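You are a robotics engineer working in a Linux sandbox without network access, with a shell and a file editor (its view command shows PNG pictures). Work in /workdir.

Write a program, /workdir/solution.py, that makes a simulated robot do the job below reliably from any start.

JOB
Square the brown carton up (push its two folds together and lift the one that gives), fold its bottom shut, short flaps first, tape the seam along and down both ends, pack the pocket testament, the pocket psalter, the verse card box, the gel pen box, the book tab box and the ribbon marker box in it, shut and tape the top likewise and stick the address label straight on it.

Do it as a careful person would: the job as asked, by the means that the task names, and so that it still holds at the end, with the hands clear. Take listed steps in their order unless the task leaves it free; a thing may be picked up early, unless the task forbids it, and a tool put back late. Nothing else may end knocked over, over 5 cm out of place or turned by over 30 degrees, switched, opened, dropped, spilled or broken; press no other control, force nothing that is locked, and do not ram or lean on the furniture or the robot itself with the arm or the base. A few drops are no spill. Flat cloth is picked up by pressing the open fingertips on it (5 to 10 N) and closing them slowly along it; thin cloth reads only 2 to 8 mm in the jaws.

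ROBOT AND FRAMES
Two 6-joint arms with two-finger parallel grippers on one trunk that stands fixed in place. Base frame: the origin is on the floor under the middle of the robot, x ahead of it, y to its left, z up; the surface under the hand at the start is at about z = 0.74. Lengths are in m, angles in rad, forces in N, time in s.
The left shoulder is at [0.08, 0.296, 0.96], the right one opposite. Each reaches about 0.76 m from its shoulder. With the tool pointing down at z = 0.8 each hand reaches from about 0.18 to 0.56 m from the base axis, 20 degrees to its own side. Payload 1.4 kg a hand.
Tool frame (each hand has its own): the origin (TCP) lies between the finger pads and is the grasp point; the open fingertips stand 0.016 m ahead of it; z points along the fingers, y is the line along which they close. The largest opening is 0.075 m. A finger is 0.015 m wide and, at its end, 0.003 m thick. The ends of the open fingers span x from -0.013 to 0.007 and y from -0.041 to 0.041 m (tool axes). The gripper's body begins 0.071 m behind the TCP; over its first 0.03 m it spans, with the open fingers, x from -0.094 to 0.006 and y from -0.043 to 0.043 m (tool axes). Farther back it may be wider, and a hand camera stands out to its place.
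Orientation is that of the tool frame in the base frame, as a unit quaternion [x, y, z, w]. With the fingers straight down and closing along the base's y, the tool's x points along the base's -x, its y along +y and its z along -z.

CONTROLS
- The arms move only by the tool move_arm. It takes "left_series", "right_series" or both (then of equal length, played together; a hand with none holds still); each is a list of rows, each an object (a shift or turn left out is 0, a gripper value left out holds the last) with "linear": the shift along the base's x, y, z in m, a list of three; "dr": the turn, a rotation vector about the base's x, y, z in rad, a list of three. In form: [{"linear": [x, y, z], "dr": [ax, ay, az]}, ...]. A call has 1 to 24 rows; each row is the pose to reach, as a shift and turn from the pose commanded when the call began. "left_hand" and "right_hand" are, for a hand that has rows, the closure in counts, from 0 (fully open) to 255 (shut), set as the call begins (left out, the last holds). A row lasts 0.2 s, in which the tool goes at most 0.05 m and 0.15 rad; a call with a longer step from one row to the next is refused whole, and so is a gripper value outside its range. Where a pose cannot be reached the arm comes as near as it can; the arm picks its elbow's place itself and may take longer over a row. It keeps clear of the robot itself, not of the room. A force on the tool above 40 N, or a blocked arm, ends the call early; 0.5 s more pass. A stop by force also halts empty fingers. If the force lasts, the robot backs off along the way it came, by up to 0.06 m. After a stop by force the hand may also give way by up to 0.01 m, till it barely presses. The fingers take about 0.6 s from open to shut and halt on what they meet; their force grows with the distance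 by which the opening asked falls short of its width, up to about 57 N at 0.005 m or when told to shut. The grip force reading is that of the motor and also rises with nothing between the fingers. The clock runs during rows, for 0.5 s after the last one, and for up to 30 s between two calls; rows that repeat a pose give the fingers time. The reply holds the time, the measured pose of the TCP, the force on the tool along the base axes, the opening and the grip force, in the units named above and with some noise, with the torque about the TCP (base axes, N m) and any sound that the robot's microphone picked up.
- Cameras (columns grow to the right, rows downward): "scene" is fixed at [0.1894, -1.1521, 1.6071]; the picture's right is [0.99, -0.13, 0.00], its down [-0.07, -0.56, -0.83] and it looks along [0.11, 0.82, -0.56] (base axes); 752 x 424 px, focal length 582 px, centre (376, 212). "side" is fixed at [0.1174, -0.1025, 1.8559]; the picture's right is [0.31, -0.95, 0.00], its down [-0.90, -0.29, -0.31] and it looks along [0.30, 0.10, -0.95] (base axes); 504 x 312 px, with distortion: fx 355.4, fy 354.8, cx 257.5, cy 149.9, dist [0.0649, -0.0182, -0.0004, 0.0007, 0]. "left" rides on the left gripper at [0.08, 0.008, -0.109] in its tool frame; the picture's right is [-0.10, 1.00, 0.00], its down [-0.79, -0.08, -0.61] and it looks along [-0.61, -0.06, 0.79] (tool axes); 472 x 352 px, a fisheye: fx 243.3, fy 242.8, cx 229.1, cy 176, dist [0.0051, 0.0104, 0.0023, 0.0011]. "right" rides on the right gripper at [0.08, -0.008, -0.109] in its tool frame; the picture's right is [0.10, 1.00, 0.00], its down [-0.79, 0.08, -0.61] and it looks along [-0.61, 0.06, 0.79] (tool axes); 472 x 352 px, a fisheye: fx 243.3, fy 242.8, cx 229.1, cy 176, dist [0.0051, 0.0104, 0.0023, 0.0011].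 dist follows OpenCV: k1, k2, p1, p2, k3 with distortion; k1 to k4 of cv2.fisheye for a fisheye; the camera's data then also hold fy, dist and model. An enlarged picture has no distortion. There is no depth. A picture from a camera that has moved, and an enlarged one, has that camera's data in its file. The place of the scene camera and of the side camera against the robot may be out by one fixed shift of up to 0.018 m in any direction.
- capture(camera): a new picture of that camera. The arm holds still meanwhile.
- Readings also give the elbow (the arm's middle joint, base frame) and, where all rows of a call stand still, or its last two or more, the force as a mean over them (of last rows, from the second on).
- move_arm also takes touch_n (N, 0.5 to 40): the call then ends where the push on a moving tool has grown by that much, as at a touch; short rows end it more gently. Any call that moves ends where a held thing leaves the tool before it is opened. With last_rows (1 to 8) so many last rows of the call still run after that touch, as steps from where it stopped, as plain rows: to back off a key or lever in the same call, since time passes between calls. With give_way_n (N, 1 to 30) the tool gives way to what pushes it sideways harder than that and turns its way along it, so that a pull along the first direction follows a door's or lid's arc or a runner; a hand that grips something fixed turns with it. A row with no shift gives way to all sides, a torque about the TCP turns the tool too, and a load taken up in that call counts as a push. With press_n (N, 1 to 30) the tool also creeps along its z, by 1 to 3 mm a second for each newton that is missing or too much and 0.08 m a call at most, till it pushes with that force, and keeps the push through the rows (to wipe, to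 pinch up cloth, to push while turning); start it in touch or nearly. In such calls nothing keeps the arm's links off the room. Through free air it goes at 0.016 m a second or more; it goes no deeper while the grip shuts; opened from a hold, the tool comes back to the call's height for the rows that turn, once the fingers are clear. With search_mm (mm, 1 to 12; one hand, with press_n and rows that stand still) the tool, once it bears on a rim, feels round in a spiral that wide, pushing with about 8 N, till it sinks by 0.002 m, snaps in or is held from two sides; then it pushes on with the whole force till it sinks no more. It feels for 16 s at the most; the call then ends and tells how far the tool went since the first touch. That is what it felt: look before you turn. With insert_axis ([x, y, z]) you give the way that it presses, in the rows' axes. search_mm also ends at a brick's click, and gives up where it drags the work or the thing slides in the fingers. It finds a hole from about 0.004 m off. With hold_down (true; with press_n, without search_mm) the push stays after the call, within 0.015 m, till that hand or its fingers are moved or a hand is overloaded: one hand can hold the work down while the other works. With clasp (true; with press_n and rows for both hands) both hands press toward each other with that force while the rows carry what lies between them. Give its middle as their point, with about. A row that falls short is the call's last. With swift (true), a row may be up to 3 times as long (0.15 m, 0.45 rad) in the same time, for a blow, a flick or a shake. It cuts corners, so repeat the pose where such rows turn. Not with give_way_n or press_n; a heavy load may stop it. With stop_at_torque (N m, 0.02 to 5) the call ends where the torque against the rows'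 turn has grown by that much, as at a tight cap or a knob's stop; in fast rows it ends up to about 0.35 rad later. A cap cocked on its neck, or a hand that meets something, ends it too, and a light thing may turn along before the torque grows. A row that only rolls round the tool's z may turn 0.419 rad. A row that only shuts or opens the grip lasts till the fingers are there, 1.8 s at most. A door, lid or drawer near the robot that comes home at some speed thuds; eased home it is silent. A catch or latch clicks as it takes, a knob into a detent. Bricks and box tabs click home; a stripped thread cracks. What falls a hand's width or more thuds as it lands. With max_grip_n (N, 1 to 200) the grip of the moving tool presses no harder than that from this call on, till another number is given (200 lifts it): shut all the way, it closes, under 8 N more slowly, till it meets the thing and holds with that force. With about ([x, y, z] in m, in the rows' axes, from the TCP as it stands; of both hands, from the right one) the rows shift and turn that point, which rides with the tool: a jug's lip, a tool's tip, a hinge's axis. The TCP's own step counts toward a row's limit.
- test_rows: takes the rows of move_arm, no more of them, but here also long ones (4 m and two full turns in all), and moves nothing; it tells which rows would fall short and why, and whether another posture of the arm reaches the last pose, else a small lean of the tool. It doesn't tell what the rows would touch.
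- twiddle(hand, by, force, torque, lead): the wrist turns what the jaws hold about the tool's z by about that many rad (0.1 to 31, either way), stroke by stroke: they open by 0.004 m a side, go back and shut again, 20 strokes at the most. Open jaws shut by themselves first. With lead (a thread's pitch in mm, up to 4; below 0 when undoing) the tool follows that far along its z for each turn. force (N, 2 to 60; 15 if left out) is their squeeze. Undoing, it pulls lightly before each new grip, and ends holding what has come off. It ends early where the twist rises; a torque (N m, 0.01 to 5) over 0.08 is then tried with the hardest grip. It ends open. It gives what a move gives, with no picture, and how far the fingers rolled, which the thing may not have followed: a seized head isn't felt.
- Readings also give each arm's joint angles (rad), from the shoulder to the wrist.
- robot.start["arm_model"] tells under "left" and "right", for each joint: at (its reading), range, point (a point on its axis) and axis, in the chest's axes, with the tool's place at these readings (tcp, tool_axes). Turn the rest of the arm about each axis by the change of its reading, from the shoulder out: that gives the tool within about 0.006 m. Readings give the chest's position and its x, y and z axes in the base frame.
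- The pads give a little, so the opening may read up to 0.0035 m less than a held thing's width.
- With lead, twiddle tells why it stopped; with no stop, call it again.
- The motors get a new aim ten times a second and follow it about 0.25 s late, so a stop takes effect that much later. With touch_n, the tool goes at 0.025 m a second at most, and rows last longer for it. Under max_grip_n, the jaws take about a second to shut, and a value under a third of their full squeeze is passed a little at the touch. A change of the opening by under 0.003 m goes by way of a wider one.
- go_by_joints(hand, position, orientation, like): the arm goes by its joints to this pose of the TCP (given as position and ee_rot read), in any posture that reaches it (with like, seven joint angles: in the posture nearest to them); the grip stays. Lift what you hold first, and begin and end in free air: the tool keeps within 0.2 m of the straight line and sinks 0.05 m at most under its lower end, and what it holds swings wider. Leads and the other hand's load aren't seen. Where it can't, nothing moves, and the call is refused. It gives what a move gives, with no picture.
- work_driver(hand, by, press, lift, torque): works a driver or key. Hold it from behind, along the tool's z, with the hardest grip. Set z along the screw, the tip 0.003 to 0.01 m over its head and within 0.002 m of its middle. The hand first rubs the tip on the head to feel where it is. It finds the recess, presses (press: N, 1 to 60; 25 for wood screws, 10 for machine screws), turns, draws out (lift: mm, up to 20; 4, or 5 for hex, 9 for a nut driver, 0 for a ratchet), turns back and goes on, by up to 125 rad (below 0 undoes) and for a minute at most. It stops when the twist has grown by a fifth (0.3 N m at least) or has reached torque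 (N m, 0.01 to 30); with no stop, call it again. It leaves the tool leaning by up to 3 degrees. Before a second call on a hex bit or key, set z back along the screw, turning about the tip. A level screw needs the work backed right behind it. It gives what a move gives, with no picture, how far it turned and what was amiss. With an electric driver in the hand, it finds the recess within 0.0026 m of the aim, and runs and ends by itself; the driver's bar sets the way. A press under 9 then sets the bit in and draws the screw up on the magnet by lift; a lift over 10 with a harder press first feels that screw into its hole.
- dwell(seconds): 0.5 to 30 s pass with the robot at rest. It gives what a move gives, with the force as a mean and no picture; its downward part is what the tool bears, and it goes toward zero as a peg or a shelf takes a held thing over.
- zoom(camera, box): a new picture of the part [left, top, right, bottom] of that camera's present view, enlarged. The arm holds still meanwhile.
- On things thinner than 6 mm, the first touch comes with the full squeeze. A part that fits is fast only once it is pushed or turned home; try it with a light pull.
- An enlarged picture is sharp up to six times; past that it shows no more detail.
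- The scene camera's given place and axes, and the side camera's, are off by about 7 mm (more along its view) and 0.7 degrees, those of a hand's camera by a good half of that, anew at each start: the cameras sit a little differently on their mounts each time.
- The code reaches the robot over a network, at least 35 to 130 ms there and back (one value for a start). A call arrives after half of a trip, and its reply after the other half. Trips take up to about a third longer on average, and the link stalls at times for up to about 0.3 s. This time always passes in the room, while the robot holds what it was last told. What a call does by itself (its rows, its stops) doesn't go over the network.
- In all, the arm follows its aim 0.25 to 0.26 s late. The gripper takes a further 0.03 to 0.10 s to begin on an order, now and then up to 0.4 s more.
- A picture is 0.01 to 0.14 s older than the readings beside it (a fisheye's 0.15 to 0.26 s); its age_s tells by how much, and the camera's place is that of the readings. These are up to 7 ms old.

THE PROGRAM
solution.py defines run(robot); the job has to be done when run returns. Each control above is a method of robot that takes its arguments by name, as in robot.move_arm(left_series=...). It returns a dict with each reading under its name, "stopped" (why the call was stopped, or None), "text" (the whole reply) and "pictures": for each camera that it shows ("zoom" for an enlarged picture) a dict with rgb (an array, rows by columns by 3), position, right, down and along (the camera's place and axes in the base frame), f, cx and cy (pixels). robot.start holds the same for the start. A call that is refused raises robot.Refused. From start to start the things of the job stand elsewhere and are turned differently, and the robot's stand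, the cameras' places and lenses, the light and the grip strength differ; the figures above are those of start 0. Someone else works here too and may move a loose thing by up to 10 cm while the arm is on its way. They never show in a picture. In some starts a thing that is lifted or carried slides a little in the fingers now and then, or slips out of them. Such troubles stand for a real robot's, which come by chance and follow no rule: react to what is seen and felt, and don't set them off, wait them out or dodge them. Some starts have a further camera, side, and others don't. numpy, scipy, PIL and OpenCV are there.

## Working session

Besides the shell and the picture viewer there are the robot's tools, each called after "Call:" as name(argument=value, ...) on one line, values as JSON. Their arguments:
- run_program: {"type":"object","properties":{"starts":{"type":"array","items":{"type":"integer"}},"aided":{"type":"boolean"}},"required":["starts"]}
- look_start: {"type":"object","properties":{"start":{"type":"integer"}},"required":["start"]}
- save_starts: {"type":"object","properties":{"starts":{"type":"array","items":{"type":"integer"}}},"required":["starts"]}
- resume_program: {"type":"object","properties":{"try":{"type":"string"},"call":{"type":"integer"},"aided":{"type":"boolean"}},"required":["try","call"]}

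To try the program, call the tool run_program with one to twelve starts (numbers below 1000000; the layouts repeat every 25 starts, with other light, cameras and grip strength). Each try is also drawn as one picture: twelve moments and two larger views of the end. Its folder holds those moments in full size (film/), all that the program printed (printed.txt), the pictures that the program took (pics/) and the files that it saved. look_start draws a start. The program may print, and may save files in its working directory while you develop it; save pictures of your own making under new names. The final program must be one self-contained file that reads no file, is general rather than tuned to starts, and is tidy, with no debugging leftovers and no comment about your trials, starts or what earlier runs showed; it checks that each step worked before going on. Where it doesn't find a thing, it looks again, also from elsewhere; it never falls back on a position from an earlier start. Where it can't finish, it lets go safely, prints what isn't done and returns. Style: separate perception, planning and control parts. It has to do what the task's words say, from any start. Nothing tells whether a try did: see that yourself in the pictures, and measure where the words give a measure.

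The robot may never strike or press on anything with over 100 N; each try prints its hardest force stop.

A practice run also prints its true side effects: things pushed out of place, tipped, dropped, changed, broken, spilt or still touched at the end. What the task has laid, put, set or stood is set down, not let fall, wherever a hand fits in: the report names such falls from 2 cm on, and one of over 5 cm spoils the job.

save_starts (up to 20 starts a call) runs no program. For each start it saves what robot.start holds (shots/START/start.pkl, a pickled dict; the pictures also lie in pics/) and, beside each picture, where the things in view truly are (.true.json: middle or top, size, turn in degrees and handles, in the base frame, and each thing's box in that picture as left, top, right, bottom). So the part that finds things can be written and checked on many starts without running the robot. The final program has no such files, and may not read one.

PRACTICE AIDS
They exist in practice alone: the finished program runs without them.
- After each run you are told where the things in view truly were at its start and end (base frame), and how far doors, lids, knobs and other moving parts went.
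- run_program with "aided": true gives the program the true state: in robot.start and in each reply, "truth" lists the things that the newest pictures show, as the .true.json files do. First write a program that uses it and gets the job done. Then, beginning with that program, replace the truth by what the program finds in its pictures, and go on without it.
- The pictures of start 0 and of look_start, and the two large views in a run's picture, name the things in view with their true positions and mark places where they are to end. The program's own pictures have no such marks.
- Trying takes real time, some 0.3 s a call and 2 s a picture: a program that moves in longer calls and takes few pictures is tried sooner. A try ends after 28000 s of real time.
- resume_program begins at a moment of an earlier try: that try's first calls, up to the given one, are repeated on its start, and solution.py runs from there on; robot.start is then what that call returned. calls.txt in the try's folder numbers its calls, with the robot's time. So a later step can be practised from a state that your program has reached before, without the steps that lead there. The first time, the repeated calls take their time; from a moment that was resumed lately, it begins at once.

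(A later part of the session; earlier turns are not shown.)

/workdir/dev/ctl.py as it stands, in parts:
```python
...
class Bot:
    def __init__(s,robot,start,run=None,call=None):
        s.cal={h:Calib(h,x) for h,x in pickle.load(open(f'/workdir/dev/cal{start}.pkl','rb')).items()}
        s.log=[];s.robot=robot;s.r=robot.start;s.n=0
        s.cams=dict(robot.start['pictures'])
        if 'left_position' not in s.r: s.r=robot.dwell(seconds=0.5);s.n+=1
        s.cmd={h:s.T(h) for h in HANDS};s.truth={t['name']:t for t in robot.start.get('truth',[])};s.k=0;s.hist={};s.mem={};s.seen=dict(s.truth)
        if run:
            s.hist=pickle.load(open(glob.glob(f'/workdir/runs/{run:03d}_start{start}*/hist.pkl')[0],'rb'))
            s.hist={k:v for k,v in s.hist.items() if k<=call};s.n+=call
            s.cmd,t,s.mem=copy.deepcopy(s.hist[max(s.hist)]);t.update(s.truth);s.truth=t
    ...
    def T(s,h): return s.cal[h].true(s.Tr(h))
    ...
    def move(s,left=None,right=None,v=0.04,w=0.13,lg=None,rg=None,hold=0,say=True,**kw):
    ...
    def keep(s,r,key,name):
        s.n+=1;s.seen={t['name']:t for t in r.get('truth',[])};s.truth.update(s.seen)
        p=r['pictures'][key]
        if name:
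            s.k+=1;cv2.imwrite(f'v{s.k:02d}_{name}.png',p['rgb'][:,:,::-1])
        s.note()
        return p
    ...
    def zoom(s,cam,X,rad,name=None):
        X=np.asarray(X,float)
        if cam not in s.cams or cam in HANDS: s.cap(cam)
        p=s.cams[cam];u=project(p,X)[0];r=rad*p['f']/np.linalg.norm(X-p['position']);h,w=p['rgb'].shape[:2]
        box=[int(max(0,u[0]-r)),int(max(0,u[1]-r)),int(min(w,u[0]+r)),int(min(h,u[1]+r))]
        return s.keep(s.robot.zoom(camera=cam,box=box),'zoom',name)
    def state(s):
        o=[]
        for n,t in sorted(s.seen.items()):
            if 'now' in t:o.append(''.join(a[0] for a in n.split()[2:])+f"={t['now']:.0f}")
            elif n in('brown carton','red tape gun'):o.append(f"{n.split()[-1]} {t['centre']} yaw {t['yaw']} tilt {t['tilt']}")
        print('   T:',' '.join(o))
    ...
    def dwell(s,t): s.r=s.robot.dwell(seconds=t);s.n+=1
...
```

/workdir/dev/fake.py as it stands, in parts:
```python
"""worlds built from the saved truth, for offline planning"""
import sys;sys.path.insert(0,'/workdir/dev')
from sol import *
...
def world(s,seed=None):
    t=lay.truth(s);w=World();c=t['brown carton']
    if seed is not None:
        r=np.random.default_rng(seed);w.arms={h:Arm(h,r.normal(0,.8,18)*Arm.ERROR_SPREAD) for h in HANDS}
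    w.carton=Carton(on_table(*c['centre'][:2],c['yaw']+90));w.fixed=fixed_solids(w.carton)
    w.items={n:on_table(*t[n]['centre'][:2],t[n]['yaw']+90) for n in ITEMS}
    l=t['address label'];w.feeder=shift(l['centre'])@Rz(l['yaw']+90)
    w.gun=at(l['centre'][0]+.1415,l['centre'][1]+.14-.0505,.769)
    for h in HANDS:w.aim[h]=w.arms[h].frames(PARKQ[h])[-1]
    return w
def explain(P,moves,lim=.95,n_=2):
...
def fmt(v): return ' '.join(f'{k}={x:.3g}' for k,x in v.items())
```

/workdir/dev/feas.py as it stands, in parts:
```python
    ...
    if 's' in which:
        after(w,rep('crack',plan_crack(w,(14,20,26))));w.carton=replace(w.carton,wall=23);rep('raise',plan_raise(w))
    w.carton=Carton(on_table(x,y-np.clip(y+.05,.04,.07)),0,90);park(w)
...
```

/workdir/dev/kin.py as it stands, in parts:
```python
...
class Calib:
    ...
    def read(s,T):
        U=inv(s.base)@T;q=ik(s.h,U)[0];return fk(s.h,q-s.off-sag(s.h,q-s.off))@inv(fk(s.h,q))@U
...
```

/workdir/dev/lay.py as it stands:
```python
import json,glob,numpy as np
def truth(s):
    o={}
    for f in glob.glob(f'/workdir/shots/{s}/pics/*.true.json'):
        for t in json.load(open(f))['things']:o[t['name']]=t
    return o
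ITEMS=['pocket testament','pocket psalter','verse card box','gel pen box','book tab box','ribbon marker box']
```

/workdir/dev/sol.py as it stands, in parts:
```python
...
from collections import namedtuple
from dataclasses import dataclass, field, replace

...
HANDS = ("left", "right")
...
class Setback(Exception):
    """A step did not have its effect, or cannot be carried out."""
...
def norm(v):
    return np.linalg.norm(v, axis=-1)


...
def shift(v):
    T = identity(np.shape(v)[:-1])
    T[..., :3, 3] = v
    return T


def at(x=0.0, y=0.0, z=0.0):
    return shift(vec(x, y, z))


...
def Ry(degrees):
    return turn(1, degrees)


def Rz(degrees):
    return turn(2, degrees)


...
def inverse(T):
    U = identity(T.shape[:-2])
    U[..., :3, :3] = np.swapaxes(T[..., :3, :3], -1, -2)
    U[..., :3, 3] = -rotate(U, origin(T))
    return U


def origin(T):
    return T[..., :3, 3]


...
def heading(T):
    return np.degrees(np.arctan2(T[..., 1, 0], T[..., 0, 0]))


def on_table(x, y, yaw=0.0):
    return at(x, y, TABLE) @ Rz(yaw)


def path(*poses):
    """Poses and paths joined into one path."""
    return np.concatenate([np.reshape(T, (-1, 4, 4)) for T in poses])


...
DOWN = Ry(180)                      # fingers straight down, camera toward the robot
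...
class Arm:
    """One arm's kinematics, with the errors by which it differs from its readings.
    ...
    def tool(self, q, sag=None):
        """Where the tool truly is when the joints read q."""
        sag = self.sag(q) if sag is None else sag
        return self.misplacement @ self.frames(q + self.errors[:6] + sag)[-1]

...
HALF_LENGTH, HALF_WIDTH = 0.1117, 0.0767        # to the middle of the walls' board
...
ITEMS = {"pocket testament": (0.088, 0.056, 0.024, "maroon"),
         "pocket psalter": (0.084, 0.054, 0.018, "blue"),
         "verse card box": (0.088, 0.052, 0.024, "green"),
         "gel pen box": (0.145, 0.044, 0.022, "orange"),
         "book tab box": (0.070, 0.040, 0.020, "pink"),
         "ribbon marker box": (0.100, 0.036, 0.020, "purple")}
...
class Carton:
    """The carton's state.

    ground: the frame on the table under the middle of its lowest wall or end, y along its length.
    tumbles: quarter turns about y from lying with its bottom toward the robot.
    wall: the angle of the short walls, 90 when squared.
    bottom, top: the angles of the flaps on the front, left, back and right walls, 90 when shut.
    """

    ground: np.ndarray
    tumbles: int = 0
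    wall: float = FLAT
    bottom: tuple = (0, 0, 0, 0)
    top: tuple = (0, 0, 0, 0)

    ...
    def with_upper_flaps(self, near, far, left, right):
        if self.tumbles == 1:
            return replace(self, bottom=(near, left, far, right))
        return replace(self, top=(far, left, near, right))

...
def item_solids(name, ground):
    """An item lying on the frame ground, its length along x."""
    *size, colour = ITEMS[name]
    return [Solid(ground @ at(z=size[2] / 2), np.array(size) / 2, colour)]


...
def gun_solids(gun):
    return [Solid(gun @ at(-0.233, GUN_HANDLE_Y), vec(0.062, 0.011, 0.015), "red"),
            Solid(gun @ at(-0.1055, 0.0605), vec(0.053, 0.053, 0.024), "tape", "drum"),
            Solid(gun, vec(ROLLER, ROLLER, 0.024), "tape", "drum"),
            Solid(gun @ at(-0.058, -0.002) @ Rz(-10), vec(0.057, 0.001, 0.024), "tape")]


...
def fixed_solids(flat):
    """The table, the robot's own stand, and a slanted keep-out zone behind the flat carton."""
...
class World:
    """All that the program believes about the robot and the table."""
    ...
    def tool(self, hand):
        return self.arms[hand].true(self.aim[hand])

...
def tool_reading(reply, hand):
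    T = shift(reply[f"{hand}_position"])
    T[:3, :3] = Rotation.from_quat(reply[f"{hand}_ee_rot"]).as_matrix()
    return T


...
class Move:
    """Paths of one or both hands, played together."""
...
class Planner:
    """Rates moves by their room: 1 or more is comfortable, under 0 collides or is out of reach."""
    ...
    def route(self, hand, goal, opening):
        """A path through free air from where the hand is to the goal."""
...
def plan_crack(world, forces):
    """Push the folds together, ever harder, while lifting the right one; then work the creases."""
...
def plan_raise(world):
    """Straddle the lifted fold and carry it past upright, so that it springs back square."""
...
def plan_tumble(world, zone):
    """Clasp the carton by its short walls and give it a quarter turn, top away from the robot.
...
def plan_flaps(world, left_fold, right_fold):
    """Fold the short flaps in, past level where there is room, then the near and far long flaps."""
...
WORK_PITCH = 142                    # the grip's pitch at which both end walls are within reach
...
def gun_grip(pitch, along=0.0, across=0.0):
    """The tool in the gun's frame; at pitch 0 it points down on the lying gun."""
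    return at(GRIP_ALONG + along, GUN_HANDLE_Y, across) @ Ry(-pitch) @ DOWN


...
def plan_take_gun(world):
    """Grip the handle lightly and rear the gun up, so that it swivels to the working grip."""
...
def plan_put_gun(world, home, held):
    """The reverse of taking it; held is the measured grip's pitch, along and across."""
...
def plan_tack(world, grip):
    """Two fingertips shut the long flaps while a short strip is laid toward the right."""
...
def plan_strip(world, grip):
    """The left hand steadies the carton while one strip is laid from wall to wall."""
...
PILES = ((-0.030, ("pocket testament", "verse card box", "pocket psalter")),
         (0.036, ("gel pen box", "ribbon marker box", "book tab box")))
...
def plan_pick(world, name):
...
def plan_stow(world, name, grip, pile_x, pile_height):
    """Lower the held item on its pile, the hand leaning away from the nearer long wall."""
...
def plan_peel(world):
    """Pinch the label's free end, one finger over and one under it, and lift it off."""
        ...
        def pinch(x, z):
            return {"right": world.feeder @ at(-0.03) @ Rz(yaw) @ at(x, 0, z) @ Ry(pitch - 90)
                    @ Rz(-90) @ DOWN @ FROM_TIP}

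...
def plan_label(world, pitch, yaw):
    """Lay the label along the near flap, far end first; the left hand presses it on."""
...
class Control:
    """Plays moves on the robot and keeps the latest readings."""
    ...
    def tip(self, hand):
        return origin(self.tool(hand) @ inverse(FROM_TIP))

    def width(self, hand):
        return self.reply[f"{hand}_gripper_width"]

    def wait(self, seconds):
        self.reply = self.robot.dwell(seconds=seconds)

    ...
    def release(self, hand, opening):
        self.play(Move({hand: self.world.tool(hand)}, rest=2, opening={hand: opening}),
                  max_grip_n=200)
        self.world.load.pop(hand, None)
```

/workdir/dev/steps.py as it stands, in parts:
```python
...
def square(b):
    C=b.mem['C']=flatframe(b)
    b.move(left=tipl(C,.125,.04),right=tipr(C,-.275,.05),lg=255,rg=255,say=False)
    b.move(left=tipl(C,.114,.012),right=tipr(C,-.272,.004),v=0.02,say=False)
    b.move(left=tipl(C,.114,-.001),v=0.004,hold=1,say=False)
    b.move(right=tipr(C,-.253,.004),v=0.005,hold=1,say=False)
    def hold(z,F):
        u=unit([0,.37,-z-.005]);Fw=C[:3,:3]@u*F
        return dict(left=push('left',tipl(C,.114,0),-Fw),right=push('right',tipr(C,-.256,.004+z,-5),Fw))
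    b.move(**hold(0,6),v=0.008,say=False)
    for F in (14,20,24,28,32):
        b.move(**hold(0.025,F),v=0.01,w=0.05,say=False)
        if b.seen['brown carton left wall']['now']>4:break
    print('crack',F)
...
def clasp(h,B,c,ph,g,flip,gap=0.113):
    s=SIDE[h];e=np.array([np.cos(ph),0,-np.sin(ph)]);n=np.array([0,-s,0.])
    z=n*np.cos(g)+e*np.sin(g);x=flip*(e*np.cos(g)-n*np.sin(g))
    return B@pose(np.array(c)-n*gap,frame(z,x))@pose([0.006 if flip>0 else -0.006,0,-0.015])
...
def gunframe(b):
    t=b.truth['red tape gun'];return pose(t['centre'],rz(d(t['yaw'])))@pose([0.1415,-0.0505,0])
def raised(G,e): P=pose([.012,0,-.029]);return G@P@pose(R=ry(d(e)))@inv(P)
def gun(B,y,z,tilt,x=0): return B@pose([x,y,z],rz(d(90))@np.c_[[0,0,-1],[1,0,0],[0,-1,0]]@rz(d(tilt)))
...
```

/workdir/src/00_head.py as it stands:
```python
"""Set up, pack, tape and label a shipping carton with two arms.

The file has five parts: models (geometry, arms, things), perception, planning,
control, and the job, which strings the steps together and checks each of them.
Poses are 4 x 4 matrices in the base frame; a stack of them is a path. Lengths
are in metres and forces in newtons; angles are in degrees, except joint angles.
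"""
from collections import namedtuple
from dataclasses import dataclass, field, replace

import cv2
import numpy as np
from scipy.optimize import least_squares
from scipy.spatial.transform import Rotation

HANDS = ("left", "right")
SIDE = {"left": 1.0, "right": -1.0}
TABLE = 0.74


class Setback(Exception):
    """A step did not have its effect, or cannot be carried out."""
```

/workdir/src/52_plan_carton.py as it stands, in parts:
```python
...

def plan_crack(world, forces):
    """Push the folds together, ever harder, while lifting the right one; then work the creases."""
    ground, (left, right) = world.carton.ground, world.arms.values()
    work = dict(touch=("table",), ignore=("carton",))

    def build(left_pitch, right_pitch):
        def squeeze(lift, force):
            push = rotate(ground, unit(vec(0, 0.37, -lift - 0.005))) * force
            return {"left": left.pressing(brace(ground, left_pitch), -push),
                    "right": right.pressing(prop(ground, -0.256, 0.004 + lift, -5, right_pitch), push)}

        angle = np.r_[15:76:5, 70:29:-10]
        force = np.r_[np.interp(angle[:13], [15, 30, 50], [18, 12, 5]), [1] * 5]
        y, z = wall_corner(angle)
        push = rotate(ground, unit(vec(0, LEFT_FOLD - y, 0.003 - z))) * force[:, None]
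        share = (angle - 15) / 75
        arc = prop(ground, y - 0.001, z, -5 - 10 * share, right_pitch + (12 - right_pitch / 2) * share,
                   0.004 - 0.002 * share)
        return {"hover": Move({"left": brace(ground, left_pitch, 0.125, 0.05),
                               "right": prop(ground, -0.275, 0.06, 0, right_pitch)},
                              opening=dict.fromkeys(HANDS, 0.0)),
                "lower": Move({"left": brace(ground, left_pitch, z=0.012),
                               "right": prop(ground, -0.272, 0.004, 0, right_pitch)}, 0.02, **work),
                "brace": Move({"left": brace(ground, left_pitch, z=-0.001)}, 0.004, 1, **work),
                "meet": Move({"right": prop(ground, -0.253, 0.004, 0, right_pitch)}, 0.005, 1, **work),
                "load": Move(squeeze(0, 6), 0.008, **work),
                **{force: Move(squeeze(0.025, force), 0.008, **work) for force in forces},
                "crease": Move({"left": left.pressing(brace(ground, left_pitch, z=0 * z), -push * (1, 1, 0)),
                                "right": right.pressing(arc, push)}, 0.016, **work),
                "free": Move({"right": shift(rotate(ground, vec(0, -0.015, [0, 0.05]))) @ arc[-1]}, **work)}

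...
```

View /workdir/start0/pics/000_scene.png

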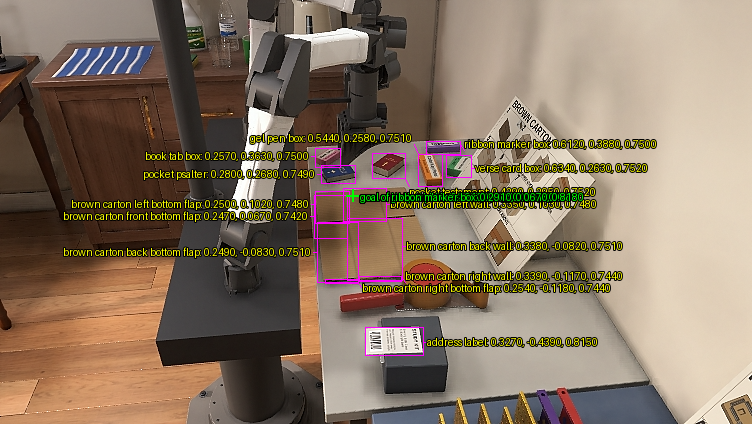

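```bash
cd /workdir; cat >> src/50_planning.py <<'EOF'

GAZE = at(0.08, 0, -0.109) @ Ry(-17)        # the middle of what a hand's camera sees past the fingers


def plan_look(world, hand, target, distance, tilt, swing=0.0, roll=0.0):
    """Aim a hand's camera at a point, tilted from the vertical and swung out of the arm's plane."""
    outward = target - origin(world.arms[hand].foot)
    bearing = np.degrees(np.arctan2(outward[1], outward[0]))

    def build(distance, tilt, swing, roll):
        gaze = shift(target) @ Rz(bearing + swing) @ Ry(-tilt) @ DOWN @ at(z=-distance) @ Rz(roll)
        return {"hover": Move({hand: gaze @ inverse(GAZE)})}

    return Planner(world).tune(build, distance=(distance, distance - 0.06, distance + 0.1),
                               tilt=(tilt, tilt - 35, tilt + 35), swing=(swing, swing - 35, swing + 35),
                               roll=(roll, roll - 30, roll + 30))
EOF
cat > src/70_job.py <<'EOF'
# ======================================================================================
# The job
# ======================================================================================

LEAST_ROOM = -0.7       # the covering balls are this much more cautious than need be
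CRACK_FORCES = (14, 20, 24, 28, 32)
SWIVEL_GRIP = 12
GUN_STANDBY = np.array([-0.75, -0.35, -0.35, 0.55, 0.0, 0.0])


class Job:
    def __init__(self, robot):
        self.world = World()
        self.control = Control(robot, self.world)
        self.zone = None
        self.gun_home = None
        self.held = None
        self.label_grip = None

    def steps(self):
        taping = [("take the tape gun", self.take_gun), ("tack the seam", self.tack),
                  ("tape the seam", self.tape), ("put the tape gun back", self.put_gun)]
        goods = [(f"pack the {names[layer]}", partial(self.pack, x, names, layer))
                 for layer in range(3) for x, names in PILES]
        return [("find the things", self.survey), ("square the carton", self.square),
                ("stand it bottom up", self.tumble), ("fold the bottom", self.fold), *taping,
                ("lay it down", self.tumble), ("stand it upright", self.tumble), *goods,
                ("fold the top", self.fold), *taping,
                ("peel the label", self.peel), ("stick the label on", self.stick)]

    # ---- moving about ----

    def go(self, move):
        """Bring the hands to the poses of a move, one after the other, through free air."""
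        world, waiting = self.world, list(move.paths)
        for attempts_left in (2, 1, 0):
            for hand in list(waiting):
                opening = {h: width for h, width in move.opening.items() if h == hand}
                try:
                    way = Planner(world).route(hand, path(move.paths[hand])[0], opening.get(hand, 0))
                except Setback:
                    if attempts_left:
                        continue
                    raise
                self.control.play(Move({hand: way}, 0.048, opening=opening))
                waiting.remove(hand)

    def begin(self, plan):
        """Go to the start of a manoeuvre; gives its other moves."""
        if plan.room < LEAST_ROOM:
            raise Setback("there is no room for the hands")
        moves = dict(plan.moves)
        self.go(moves.pop("hover"))
        return moves

    def stand_back(self):
        """Take both hands away from the carton, the empty ones facing it."""
        world = self.world
        for hand in HANDS:
            if hand == "right" and self.held is not None:
                self.go(Move({hand: world.arms[hand].tool(GUN_STANDBY)}))
            else:
                self.begin(plan_look(world, hand, origin(world.carton.middle), 0.42, 48))

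    # ---- the carton ----

    def square(self):
        world, control = self.world, self.control
        moves = self.begin(plan_crack(world, CRACK_FORCES))
        control.play(moves["lower"], moves["brace"], moves["meet"], moves["load"])
        span = norm(control.tip("left") - control.tip("right"))
        for force in CRACK_FORCES:
            control.play(moves[force])
            print("span", force, span - norm(control.tip("left") - control.tip("right")))
            if span - norm(control.tip("left") - control.tip("right")) > 0.009 + 0.0006 * force:
                break
        else:
            raise Setback("the folds do not give")
        control.play(moves["crease"], moves["free"])
        self.find_carton(replace(world.carton, wall=23))
        plan = plan_raise(world)
        control.play(*plan.moves.values())
        x, y, _ = origin(world.carton.ground)
        world.carton = Carton(on_table(x, y - plan.values["slide"]), wall=85)
        self.stand_back()
        self.find_carton(world.carton)

    def tumble(self):
        world = self.world
        plan = plan_tumble(world, self.zone)
        self.control.play(*self.begin(plan).values())
        ground = on_table(*(plan.values[key] for key in ("x", "y", "yaw")))
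        world.carton = replace(world.carton, ground=ground, tumbles=world.carton.tumbles + 1, wall=90)
        self.stand_back()
        self.find_carton(world.carton)

    def fold(self):
        world = self.world
        moves = self.begin(plan_flaps(world, 146, 146 if world.carton.tumbles == 1 else 92))
        self.control.play(*moves.values())
        world.carton = world.carton.with_upper_flaps(48, 48, 86, 86)
        self.stand_back()
        self.find_carton(world.carton)

    # ---- the tape ----

    def take_gun(self):
        world, control = self.world, self.control
        self.find_gun()
        moves = self.begin(plan_take_gun(world))
        control.play(moves["lower"])
        control.grip("right", SWIVEL_GRIP)
        world.gun = None
        control.play(moves["swivel"])
        control.grip("right")
        self.held = (WORK_PITCH - 6, 0.0, 0.0)
        world.load["right"] = gun_solids(inverse(gun_grip(*self.held)))
        control.play(moves["lift"])
        self.measure_grip()

    def tack(self):
        world, control = self.world, self.control
        plan = plan_tack(world, gun_grip(*self.held))
        moves = self.begin(plan)
        control.play(moves.pop("hold"))
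        world.carton = world.carton.with_upper_flaps(90, 90, 90, 90)
        self.go(moves.pop("near"))
        control.play(*moves.values(), plan.moves["hover"])
        self.stand_back()
        self.find_carton(world.carton)

    def tape(self):
        world, control = self.world, self.control
        self.measure_grip()
        plan = plan_strip(world, gun_grip(*self.held))
        moves = self.begin(plan)
        control.play(moves.pop("hold"))
        self.go(moves["near"])
        control.play(*moves.values(), plan.moves["hover"])
        self.stand_back()
        self.find_carton(world.carton)

    def put_gun(self):
        world, control = self.world, self.control
        self.measure_grip()
        moves = self.begin(plan_put_gun(world, self.gun_home, self.held))
        control.play(moves["land"])
        control.grip("right", SWIVEL_GRIP)
        control.play(moves["swivel"])
        control.release("right", 0.05)
        world.gun, self.held = self.gun_home, None
        control.play(moves["free"])

    # ---- the goods and the label ----

    def pack(self, pile_x, names, layer):
        world, control, name = self.world, self.control, names[layer]
        self.find_item(name)
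        plan = plan_pick(world, name)
        moves = self.begin(plan)
        control.play(moves["lower"])
        control.grip("left", 20)
        grip = inverse(world.items.pop(name)) @ moves["lower"].paths["left"]
        world.load["left"] = item_solids(name, inverse(grip))
        control.play(Move(plan.moves["hover"].paths))
        height = sum(ITEMS[below][2] for below in names[:layer])
        moves = self.begin(plan_stow(world, name, grip, pile_x, height))
        control.play(moves["enter"], moves["land"])
        control.release("left", moves["free"].opening["left"])
        control.play(moves["free"])

    def peel(self):
        world, control = self.world, self.control
        self.find_label()
        plan = plan_peel(world)
        moves = self.begin(plan)
        control.play(moves["enter"])
        control.grip("right", 20)
        control.play(moves["peel"])
        self.label_grip = plan.values

    def stick(self):
        self.control.play(*self.begin(plan_label(self.world, **self.label_grip)).values())
        self.stand_back()
EOF
sed -i 's/^from dataclasses import dataclass, field, replace/&\nfrom functools import partial/' src/00_head.py
cat > dev/rig.py <<'EOF'
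"""dev wrapper: call counting, snapshots, logging, truth-backed perception"""
import sys;sys.path.insert(0,'/workdir/dev')
import sol,pickle,glob,time,traceback
from sol import *
from fake import explain,fmt
class Proxy:
    def __init__(s,robot,n=0):
        s.r=robot;s.n=n;s.start=robot.start;s.Refused=robot.Refused;s.truth={};s.seen={};s.note(robot.start)
        if 'left_position' not in s.start: s.start=s.dwell(seconds=.5)
    def note(s,r):
        if r.get('truth'): s.seen={t['name']:t for t in r['truth']};s.truth.update(s.seen)
    def __getattr__(s,k):
        def f(**kw):
            r=getattr(s.r,k)(**kw);s.n+=1;s.note(r);return r
        return f
    def state(s,only=None):
        o=[]
        for n,t in sorted(s.seen.items()):
            if 'now' in t:
                if abs(t['now'])>2.5 and 'back wall' not in n and 'right wall' not in n:o.append(''.join(a[0] for a in n.split()[2:4])+f"={t['now']:.0f}")
            elif n in('brown carton','red tape gun',only):o.append(f"{n.split()[-1]}{t['centre']} y{t['yaw']} t{t['tilt']}")
        return ' '.join(o)
NAMES={};OPT=dict(shots=(),verbose=True)
_tune=Planner.tune
def tune(self,build,*a,**k):
    t=time.time();p=_tune(self,build,*a,**k);n=build.__qualname__.split('.')[0][5:]
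    for key,m in p.moves.items(): m.label=f'{n}.{key}'
    if p.room<.9 or (n!='look' and OPT['verbose']): print(f' plan {n} {p.room:.2f} {time.time()-t:.1f}s',fmt(p.values),explain(self,p.moves,min(.9,p.room+.1)))
    return p
Planner.tune=tune
_play=Control.play
def play(self,*moves,**o):
    heard=[]
    for m in moves:
        lab=getattr(m,'label',None)
        try:_play(self,m,**o)
        finally:
            heard+=self.heard
            if (lab or o or self.heard) and OPT['verbose']:
                s=''
                for h in m.paths:
                    e=origin(self.tool(h))-origin(path(m.paths[h])[-1]);s+=f" {h[0]}:e{np.round(e*1e3).astype(int)} F{np.round(self.reply[h+'_ft_force']).astype(int)}"+(f" w={self.width(h)}" if o else '')
                print(f"  #{self.robot.n} {self.reply['time']:.0f}s {lab}{s}",''.join(h[0] for h in self.heard).upper(),'|',self.robot.state(OPT.get('item')))
            self.heard=heard
        if lab in OPT['shots']: JOB[0].shot(lab)
Control.play=play
JOB=[None]
class Dev(Job):
    k=0
    def shot(s,name,X=None,r=.25):
        R=s.control.robot;p=s.scene_data;X=origin(s.world.carton.mouth) if X is None else X
        c=(X-p['position'])@np.c_[p['right'],p['down'],p['along']];u=np.array([p['cx'],p['cy']])+p['f']*c[:2]/c[2];r=r*p['f']/c[2]
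        z=R.zoom(camera='scene',box=[int(max(0,u[0]-r)),int(max(0,u[1]-r*.8)),int(min(751,u[0]+r)),int(min(423,u[1]+r*.8))])['pictures']['zoom']
        s.k+=1;cv2.imwrite(f'v{s.k:02d}_{name}.png',z['rgb'][:,:,::-1]);return z
class Aided(Dev):
    def keep(s,name,cams):
        R=s.control.robot;P={c:(s.shot(name) if c=='scene' else R.capture(camera=c)['pictures'][c]) for c in cams}
        pickle.dump((P,R.truth,s.world,s.control.reply),open(f'look_{R.n:03d}_{name}.pkl','wb'))
    def survey(s):
        w=s.world;t=s.control.robot.truth;c=t['brown carton']
        w.arms={h:Arm(h,x) for h,x in pickle.load(open(f'/workdir/dev/cal{s.start}.pkl','rb')).items()}
        w.carton=Carton(on_table(*c['centre'][:2],c['yaw']+90));w.fixed=fixed_solids(w.carton)
        w.items={n:on_table(*t[n]['centre'][:2],t[n]['yaw']+90) for n in ITEMS}
        l=t['address label'];w.feeder=shift(l['centre'])@Rz(l['yaw']+90)
        x,y,_=origin(w.carton.ground);s.zone=(x-.06,x+.05,y-.12,y-.01)
        w.gun=at(l['centre'][0]+.1415,l['centre'][1]+.14-.0505,.769);s.find_gun();s.gun_home=w.gun
    def find_gun(s):
        w=s.world;R=s.control.robot;R.truth.pop('red tape gun',None)
        for tilt,sw in((20,0),(30,30),(30,-30)):
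            s.begin(plan_look(w,'right',origin(w.gun@at(-.14,.05)),.33,tilt,sw));s.control.wait(.5);s.keep('gun',['right'])
            if 'red tape gun' in R.truth:break
        t=R.truth['red tape gun'];w.gun=shift(t['centre'])@Rz(t['yaw'])@at(.1415,-.0505)
    def find_carton(s,c):
        R=s.control.robot;s.control.wait(.5);s.keep('carton',['left','right','scene']);t=R.truth['brown carton'];yaw=(t['yaw']+180)%180-90
        g=on_table(*t['centre'][:2],yaw)@at([0,1,0,-1][c.tumbles]*HALF_WIDTH)
        s.world.carton=replace(c,ground=g,wall=R.truth['brown carton left wall']['now']);print('  carton',origin(g)[:2],yaw,'off',((origin(g)-origin(c.ground))[:2]*1e3).round(),round(yaw-heading(c.ground)),R.state())
    def find_item(s,n):
        w=s.world;OPT['item']=n;s.begin(plan_look(w,'left',origin(w.items[n]),.3,25));s.control.wait(.5);s.keep('item',['left'])
        t=s.control.robot.truth[n];w.items[n]=on_table(*t['centre'][:2],t['yaw']+90)
    def find_label(s):
        w=s.world;s.begin(plan_look(w,'right',origin(w.feeder),.25,20));s.control.wait(.5);s.keep('label',['right'])
    def measure_grip(s):
        R=s.control.robot;w=s.world;T=s.control.tool('right');R.truth.pop('red tape gun',None)
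        s.shot('grip',origin(T@inverse(gun_grip(*s.held))@at(-.14,.05)))
        if 'red tape gun' not in R.truth: s.keep('grip',['left','right'])
        if 'red tape gun' not in R.truth: print('  no gun truth');return
        t=R.truth['red tape gun']
        def res(x):
            G=T@inverse(at(0,x[3])@gun_grip(*x[:3]))
            return np.r_[(origin(G@at(-.1415,.0505))-t['centre'])/.001,(np.degrees(np.arccos(abs(G[2,2])))-t['tilt'])/.4,((heading(G)-t['yaw']+180)%360-180)*np.hypot(*G[:2,0])/.3,np.array(x[1:])/[.01,.01,.001]]
        r=least_squares(res,[*s.held,0],x_scale=[1,.001,.001,.001]);print('  grip',r.x,r.fun.round(1));s.held=tuple(r.x[:3]);w.load['right']=gun_solids(inverse(gun_grip(*s.held)))
def run(robot,cls,start=None,src=None,step=0,upto=99,**opt):
    OPT.update(opt);R=Proxy(robot)
    job=JOB[0]=cls(R);job.start=start
    if src:
        n,truth,st=pickle.load(open(glob.glob(f'/workdir/runs/{src:03d}_start{start}*/snap{step:02d}.pkl')[0],'rb'))
        R.n+=n;R.truth={**truth,**R.truth};job.world.__dict__.update(st.pop('world').__dict__);job.__dict__.update(st);job.k=0
    else: job.scene_data=robot.start['pictures']['scene']
    S=job.steps()
    for i in range(step,len(S)+1):
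        pickle.dump((R.n,R.truth,{k:v for k,v in job.__dict__.items() if k not in('control','eyes')}),open(f'snap{i:02d}.pkl','wb'))
        print(f'== step {i} call {R.n}',S[i][0] if i<len(S) else 'end')
        if i>upto or i==len(S):break
        try:S[i][1]()
        except Exception: print(traceback.format_exc()[-700:]);job.shot('fail');break
    return job
EOF
cat > solution.py <<'EOF'
import sys; sys.path.insert(0,'/workdir/dev')
import rig
def run(robot): rig.run(robot,rig.Aided,10,upto=4,shots=('flaps.short','flaps.lock','flaps.near','flaps.far'))
EOF
cat > /tmp/t.py <<'EOF'
from fake import *
import steps as S
w=world(10);w.carton=Carton(on_table(.39,-.05),0,90)
p=plan_tumble(w,(.33,.44,-.12,-.02));print(fmt(p.values))
for h in HANDS: print(np.abs(p.moves['near'].paths[h]-S.clasp(h,w.carton.middle,[0,0,p.values['height']],np.radians(p.values[h+'_dip']),np.radians(p.values[h+'_cone']),-1,.1253)).max())
p=plan_peel(w);print(fmt(p.values));print(p.moves['enter'].paths['right'][-1],S.pinch(w.feeder,-.03,0,np.radians(30)))
G=w.arms['right'].tool(GUN_STANDBY)@inverse(gun_grip(137));print(G)
print([ (s,np.round(pickle.load(open(f'shots/{s}/start.pkl','rb'))['pictures']['scene']['position'],2).tolist()) for s in range(25)])
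EOF
tools/py /tmp/t.py
```

```text
x=0.386 y=-0.0672 yaw=-3 height=0.0235 left_dip=28.5 right_dip=26.6 left_cone=37.1 right_cone=27.8 cone_gain=1.83
5.000000000003613e-05
4.999999999996674e-05
pitch=30 yaw=0
[[ 0.0349  0.4997  0.8655  0.403 ]
 [ 0.9994 -0.0174 -0.0302 -0.4915]
 [-0.      0.866  -0.5     0.8225]
 [ 0.      0.      0.      1.    ]] [[ 0.0349  0.0091  0.9993  0.401 ]
 [ 0.9994 -0.0003 -0.0349 -0.4914]
 [ 0.      1.     -0.0091  0.8151]
 [ 0.      0.      0.      1.    ]]
[[ 0.5591  0.6816  0.472   0.4134]
 [-0.5209  0.7317 -0.4397 -0.675 ]
 [-0.6451 -0.      0.7641  1.2368]
 [ 0.      0.      0.      1.    ]]
[(0, [0.19, -1.15, 1.61]), (1, [0.61, 0.88, 1.82]), (2, [0.75, 0.63, 1.52]), (3, [0.16, -0.78, 1.51]), (4, [0.56, -0.65, 1.56]), (5, [-0.15, -1.11, 1.53]), (6, [0.58, -0.82, 1.89]), (7, [0.15, -0.68, 1.6]), (8, [0.56, -0.79, 1.53]), (9, [0.01, 0.8, 1.91]), (10, [0.04, -0.89, 1.38]), (11, [0.1, 0.56, 1.69]), (12, [0.67, -0.55, 1.63]), (13, [0.05, 0.83, 1.44]), (14, [0.65, 0.63, 1.56]), (15, [0.09, -0.73, 1.37]), (16, [0.16, -0.69, 1.66]), (17, [0.56, -0.71, 1.54]), (18, [0.01, -1.19, 1.6]), (19, [0.6, 0.73, 1.45]), (20, [-0.01, -0.79, 1.43]), (21, [0.68, 0.81, 1.91]), (22, [0.1, -0.72, 1.56]), (23, [-0.22, -1.09, 1.54]), (24, [-0.19, -1.12, 1.55])]
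```

Call:
run_program(starts=[10], aided=true)

```text
start 10: the program ran to its end; ended at 29 s after 15 calls; force stops 0; side effects: kit carton is still touched; kit carton back is still touched; picture: runs/041_start10/film.png
truly, at the start (base frame, m): brown carton middle [0.387, -0.009, 0.742], turned -100.0 degrees; pocket testament middle [0.304, 0.186, 0.752], turned -78.0 degrees; brown carton inside top [0.343, -0.001, 0.818], turned -100.0 degrees; pocket psalter middle [0.255, 0.299, 0.749], turned 80.0 degrees; verse card box middle [0.423, 0.167, 0.752], turned -91.0 degrees; gel pen box middle [0.547, 0.259, 0.751], turned -179.0 degrees; book tab box middle [0.431, 0.303, 0.75], turned -149.0 degrees; ribbon marker box middle [0.648, 0.311, 0.75], turned -68.0 degrees; address label middle [0.446, -0.493, 0.815], turned -92.0 degrees; brown carton back bottom flap middle [0.274, -0.142, 0.751], turned to 0.0 degrees (shut 90.0, open 0.0); brown carton front bottom flap middle [0.3, 0.006, 0.742], turned to 0.0 degrees (shut 90.0, open 0.0); brown carton left bottom flap middle [0.309, 0.04, 0.748], turned to 0.0 degrees (shut 90.0, open 0.0); brown carton right bottom flap middle [0.272, -0.177, 0.744], turned to -0.0 degrees (shut 90.0, open 0.0); brown carton back wall middle [0.362, -0.157, 0.751], turned to 178.0 degrees (shut 90.0, open 0.0); brown carton left wall middle [0.393, 0.026, 0.748], turned to 2.0 degrees (shut 90.0, open 0.0); brown carton right wall middle [0.356, -0.192, 0.744], turned to 2.0 degrees (shut 90.0, open 0.0)
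truly, at the end (base frame, m): brown carton middle [0.389, -0.008, 0.742], turned -98.0 degrees; pocket testament middle [0.304, 0.186, 0.752], turned -78.0 degrees; brown carton inside top [0.345, -0.002, 0.818], turned -98.0 degrees; pocket psalter middle [0.255, 0.299, 0.749], turned 80.0 degrees; verse card box middle [0.423, 0.167, 0.752], turned -91.0 degrees; gel pen box middle [0.547, 0.259, 0.751], turned -179.0 degrees; book tab box middle [0.431, 0.303, 0.75], turned -149.0 degrees; ribbon marker box middle [0.648, 0.311, 0.75], turned -68.0 degrees; address label middle [0.446, -0.493, 0.815], turned -92.0 degrees; brown carton right wall middle [0.363, -0.19, 0.758], turned to 12.2 degrees (shut 90.0, open 0.0); brown carton left wall middle [0.395, 0.028, 0.761], turned to 12.1 degrees (shut 90.0, open 0.0); brown carton back wall middle [0.368, -0.153, 0.777], turned to 167.9 degrees (shut 90.0, open 0.0); brown carton left bottom flap middle [0.311, 0.041, 0.761], turned to 0.0 degrees (shut 90.0, open 0.0); brown carton right bottom flap middle [0.279, -0.178, 0.758], turned to -0.0 degrees (shut 90.0, open 0.0); brown carton right top flap middle [0.447, -0.202, 0.758], turned to -0.0 degrees (shut 90.0, open 0.0); brown carton left top flap middle [0.479, 0.016, 0.761], turned to 0.0 degrees (shut 90.0, open 0.0)
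truly, parts that move: brown carton back bottom flap turns from 90 (shut) to 0 (open) degrees: 0 at the start, 0 to 0 on the way, 0 at the end; brown carton front bottom flap turns from 90 (shut) to 0 (open) degrees: 0 at the start, 0 to 0 on the way, 0 at the end; brown carton left bottom flap turns from 90 (shut) to 0 (open) degrees: 0 at the start, 0 to 0 on the way, 0 at the end; brown carton right bottom flap turns from 90 (shut) to 0 (open) degrees: -0 at the start, -0 to -0 on the way, -0 at the end; brown carton back wall turns from 90 (shut) to 0 (open) degrees: 178 at the start, 167.9 to 178 on the way, 167.9 at the end; brown carton left wall turns from 90 (shut) to 0 (open) degrees: 2 at the start, 2 to 12.1 on the way, 12.1 at the end; brown carton right wall turns from 90 (shut) to 0 (open) degrees: 2 at the start, 2 to 12.2 on the way, 12.2 at the end; brown carton right top flap turns from 90 (shut) to 0 (open) degrees: -0 at the start, -0 to -0 on the way, -0 at the end
== step 0 call 0 find the things
== step 1 call 3 square the carton
 plan crack 0.16 5.6s left_pitch=7.09 right_pitch=1.04 brace:l.free[0]=0.16 crease:l.free[13]=0.25
  #6 19s crack.lower l:e[-1  0  1] F[1 2 2] r:e[-1 -1  0] F[0 0 3]  | carton[0.387, -0.009, 0.742] y-100.0 t0 gun[0.426, -0.351, 0.769] y0.0 t0
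  #7 21s crack.brace l:e[-2  0  5] F[-4  4 10]  | carton[0.387, -0.009, 0.742] y-100.0 t0 gun[0.426, -0.351, 0.769] y0.0 t0
  #8 22s crack.meet r:e[-1 -2  0] F[-4 -2  2]  | carton[0.387, -0.006, 0.742] y-99.0 t0
  #9 24s crack.load l:e[ 1 10 -3] F[ 3 10  6] r:e[ -6 -14   1] F[-6 -7  1]  | carton[0.388, -0.006, 0.742] y-99.0 t0
  #10 25s crack.14 l:e[  5  22 -14] F[ 4 13  2] r:e[-13 -36  -3] F[  0 -14  -2]  | carton[0.389, -0.008, 0.749] y-99.0 t4
span 14 0.004353632192545809
  #11 26s crack.20 l:e[  8  30 -23] F[ 2 19  2] r:e[-20 -50  -5] F[  1 -16   2]  | carton[0.389, -0.008, 0.742] y-99.0 t0 lw=12
span 20 0.008342077478663779
  #12 27s crack.24 l:e[ 11  36 -29] F[ 6 21  1] r:e[-23 -60  -7] F[ -4 -21   2]  | carton[0.389, -0.008, 0.742] y-99.0 t0 lw=12
span 24 0.0103597750667761
  #13 28s crack.28 l:e[ 13  41 -35] F[ 7 23 -1] r:e[-27 -69 -11] F[ -2 -26   3]  | carton[0.389, -0.008, 0.742] y-99.0 t0 lw=12
span 28 0.012688943573947065
  #14 29s crack.32 l:e[ 16  47 -42] F[ 6 26  0] r:e[-30 -79 -14] F[ -3 -29   2]  | carton[0.389, -0.008, 0.742] y-98.0 t0 lw=12
span 32 0.014052821021967254
Traceback (most recent call last):
  File "/workdir/dev/rig.py", line 104, in run
    try:S[i][1]()
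        ~~~~~~~^^
  File "/workdir/dev/sol.py", line 1246, in square
    raise Setback("the folds do not give")
sol.Setback: the folds do not give
```

```bash
cd /workdir; python3 - <<'EOF'
import re
p='src/70_job.py';s=open(p).read()
a=s.index('        moves = self.begin(plan_crack');b=s.index('        self.find_carton(replace(world.carton, wall=23))')
s=s[:a]+'        control.play(*self.begin(plan_crack(world)).values())\n'+s[b:]
s=s.replace('CRACK_FORCES = (14, 20, 24, 28, 32)\n','')
open(p,'w').write(s)
p='src/52_plan_carton.py';s=open(p).read()
s=s.replace('def plan_crack(world, forces):','def plan_crack(world):')
s=s.replace('''                **{force: Move(squeeze(0.025, force), 0.008, **work) for force in forces},
''','''                "lift": Move(squeeze(0.025, 14), 0.008, **work),
                "crack": Move(squeeze(0.025, 24), 0.006, 1, **work),
''')
open(p,'w').write(s)
EOF
sed -i 's/plan_crack(w,(14,20,26))/plan_crack(w)/' dev/feas.py; tools/build
```

```text
(no output)
```

Call:
run_program(starts=[10], aided=true)

```text
start 10: the program ran to its end; ended at 154 s after 57 calls; force stops 1, the hardest at 48 N; side effects: kit carton left bottom is still touched; kit carton right bottom is still touched; kit carton front bottom is still touched; picture: runs/042_start10/film.png
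truly, at the start (base frame, m): brown carton middle [0.387, -0.009, 0.742], turned -100.0 degrees; pocket testament middle [0.304, 0.186, 0.752], turned -78.0 degrees; brown carton inside top [0.343, -0.001, 0.818], turned -100.0 degrees; pocket psalter middle [0.255, 0.299, 0.749], turned 80.0 degrees; verse card box middle [0.423, 0.167, 0.752], turned -91.0 degrees; gel pen box middle [0.547, 0.259, 0.751], turned -179.0 degrees; book tab box middle [0.431, 0.303, 0.75], turned -149.0 degrees; ribbon marker box middle [0.648, 0.311, 0.75], turned -68.0 degrees; address label middle [0.446, -0.493, 0.815], turned -92.0 degrees; brown carton back bottom flap middle [0.274, -0.142, 0.751], turned to 0.0 degrees (shut 90.0, open 0.0); brown carton front bottom flap middle [0.3, 0.006, 0.742], turned to 0.0 degrees (shut 90.0, open 0.0); brown carton left bottom flap middle [0.309, 0.04, 0.748], turned to 0.0 degrees (shut 90.0, open 0.0); brown carton right bottom flap middle [0.272, -0.177, 0.744], turned to -0.0 degrees (shut 90.0, open 0.0); brown carton back wall middle [0.362, -0.157, 0.751], turned to 178.0 degrees (shut 90.0, open 0.0); brown carton left wall middle [0.393, 0.026, 0.748], turned to 2.0 degrees (shut 90.0, open 0.0); brown carton right wall middle [0.356, -0.192, 0.744], turned to 2.0 degrees (shut 90.0, open 0.0)
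truly, at the end (base frame, m): brown carton middle [0.285, -0.04, 0.866], turned -15.0 degrees; pocket testament middle [0.304, 0.186, 0.752], turned -78.0 degrees; brown carton inside top [0.305, 0.034, 0.911], turned -15.0 degrees; pocket psalter middle [0.255, 0.299, 0.749], turned 80.0 degrees; verse card box middle [0.472, 0.165, 0.752], turned -94.0 degrees; gel pen box middle [0.547, 0.259, 0.751], turned -179.0 degrees; book tab box middle [0.431, 0.303, 0.75], turned -149.0 degrees; ribbon marker box middle [0.648, 0.311, 0.75], turned -68.0 degrees; address label middle [0.446, -0.493, 0.815], turned -92.0 degrees; brown carton left bottom flap middle [0.253, 0.002, 0.951], turned to 1.7 degrees (shut 90.0, open 0.0); brown carton left wall middle [0.253, 0.003, 0.866], turned to 23.6 degrees (shut 90.0, open 0.0); brown carton front bottom flap middle [0.285, -0.04, 0.955], turned to -0.5 degrees (shut 90.0, open 0.0); brown carton back bottom flap middle [0.434, -0.013, 0.955], turned to -1.4 degrees (shut 90.0, open 0.0); brown carton back wall middle [0.434, -0.014, 0.866], turned to 156.4 degrees (shut 90.0, open 0.0); brown carton right bottom flap middle [0.466, -0.057, 0.951], turned to 2.1 degrees (shut 90.0, open 0.0); brown carton right wall middle [0.466, -0.058, 0.866], turned to 23.6 degrees (shut 90.0, open 0.0)
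truly, parts that move: brown carton back bottom flap turns from 90 (shut) to 0 (open) degrees: 0 at the start, -1.4 to 0 on the way, -1.4 at the end; brown carton front bottom flap turns from 90 (shut) to 0 (open) degrees: 0 at the start, -0.5 to 0.1 on the way, -0.5 at the end; brown carton left bottom flap turns from 90 (shut) to 0 (open) degrees: 0 at the start, 0 to 1.9 on the way, 1.7 at the end; brown carton right bottom flap turns from 90 (shut) to 0 (open) degrees: -0 at the start, -0 to 2.1 on the way, 2.1 at the end; brown carton back wall turns from 90 (shut) to 0 (open) degrees: 178 at the start, 45 to 178 on the way, 156.4 at the end; brown carton left wall turns from 90 (shut) to 0 (open) degrees: 2 at the start, 2 to 106.2 on the way, 23.6 at the end; brown carton right wall turns from 90 (shut) to 0 (open) degrees: 2 at the start, 2 to 135.1 on the way, 23.6 at the end; brown carton right top flap turns from 90 (shut) to 0 (open) degrees: -0 at the start, -0 to -0 on the way, -0 at the end
 -0.051, 0.747] y-90.0 t1 lw=102
  #22 50s raise.pin r:e[ 4  7 10] F[-3 -5 15]  | carton[0.385, -0.053, 0.744] y-90.0 t1 lw=105
  #23 52s raise.clear l:e[-2 -1 -1] F[ 1 -1 -3]  | carton[0.385, -0.053, 0.742] y-90.0 t0 lw=106
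  #24 56s raise.over r:e[ 2 -3 11] F[ -1 -10  21]  | carton[0.385, -0.053, 0.742] y-90.0 t0
  #25 58s raise.back r:e[-1  5  2] F[4 2 2]  | carton[0.385, -0.053, 0.742] y-90.0 t0 lw=97
  #26 61s raise.free r:e[ 0 -1  0] F[-5  0 -2]  | carton[0.385, -0.053, 0.742] y-90.0 t0 lw=81
  carton [ 0.385 -0.053] 0.0 off [-1. -3.] 0 carton[0.385, -0.053, 0.742] y-90.0 t0 lw=81
== step 2 call 32 stand it bottom up
 plan tumble 0.52 6.2s x=0.394 y=-0.0373 yaw=0.342 height=0.0158 left_dip=32.5 right_dip=24.9 left_cone=40 right_cone=38 cone_gain=3.1 hover:r.free[0]=0.52
  #38 100s tumble.near l:e[-1 -2  1] F[0 1 5] r:e[-1  0  2] F[ 0 -3  4]  | carton[0.385, -0.052, 0.742] y-90.0 t0 lw=84
  #39 102s tumble.clasp l:e[ 2  4 -2] F[-1  9  4] r:e[ 5 -5  0] F[  1 -10   4]  | carton[0.387, -0.055, 0.742] y-90.0 t0 lw=90
  #41 108s tumble.turn l:e[-2  3 -3] F[-5  2  3] r:e[ 2 -2 -2] F[-4 -1  0]  | carton[0.29, -0.041, 0.872] y-74.0 t86 lw=75
  #42 110s tumble.land l:e[-1  0  1] F[-3  2  2] r:e[ 1 -2  0] F[-4 -1  2]  | carton[0.288, -0.041, 0.866] y-73.0 t90 lw=73
  #43 112s tumble.free l:e[ 1  0 -2] F[ 2  0 -3] r:e[ 0  1 -2] F[ 2  1 -3]  | carton[0.288, -0.041, 0.866] y-73.0 t90 lw=73
  carton [ 0.361 -0.019] 17.0 off [-33.  19.] 17 carton[0.288, -0.041, 0.866] y-73.0 t90 lw=73
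== step 3 call 53 fold the bottom
 plan flaps 0.29 5.8s left_pitch=11.9 right_pitch=16 near_pitch=25 far_pitch=9.58 far_lean=52.4 near:r.joint[3]=0.29[ 21  41 -52  86 -16   7]
  #56 154s flaps.short l:e[  6 -33  34] F[0 1 0] r:e[ 4 30 28] F[-4 -4  4]  | carton[0.285, -0.04, 0.866] y-15.0 t90 lw=24
  File "/workdir/dev/rig.py", line 104, in run
    try:S[i][1]()
        ~~~~~~~^^
  File "/workdir/dev/sol.py", line 1258, in fold
    self.control.play(*moves.values())
    ~~~~~~~~~~~~~~~~~^^^^^^^^^^^^^^^^^
  File "/workdir/dev/rig.py", line 36, in play
    try:_play(self,m,**o)
        ~~~~~^^^^^^^^^^^^
  File "/workdir/dev/sol.py", line 1138, in play
    self.send(batch, {**closures, **options})
    ~~~~~~~~~^^^^^^^^^^^^^^^^^^^^^^^^^^^^^^^^
  File "/workdir/dev/sol.py", line 1155, in send
    raise Setback(trouble)
sol.Setback: stopped in row 20 (left hand): the force on the tool passed its limit at 48 N (the readings are from after the stop); the commanded pose is now the measured one
```

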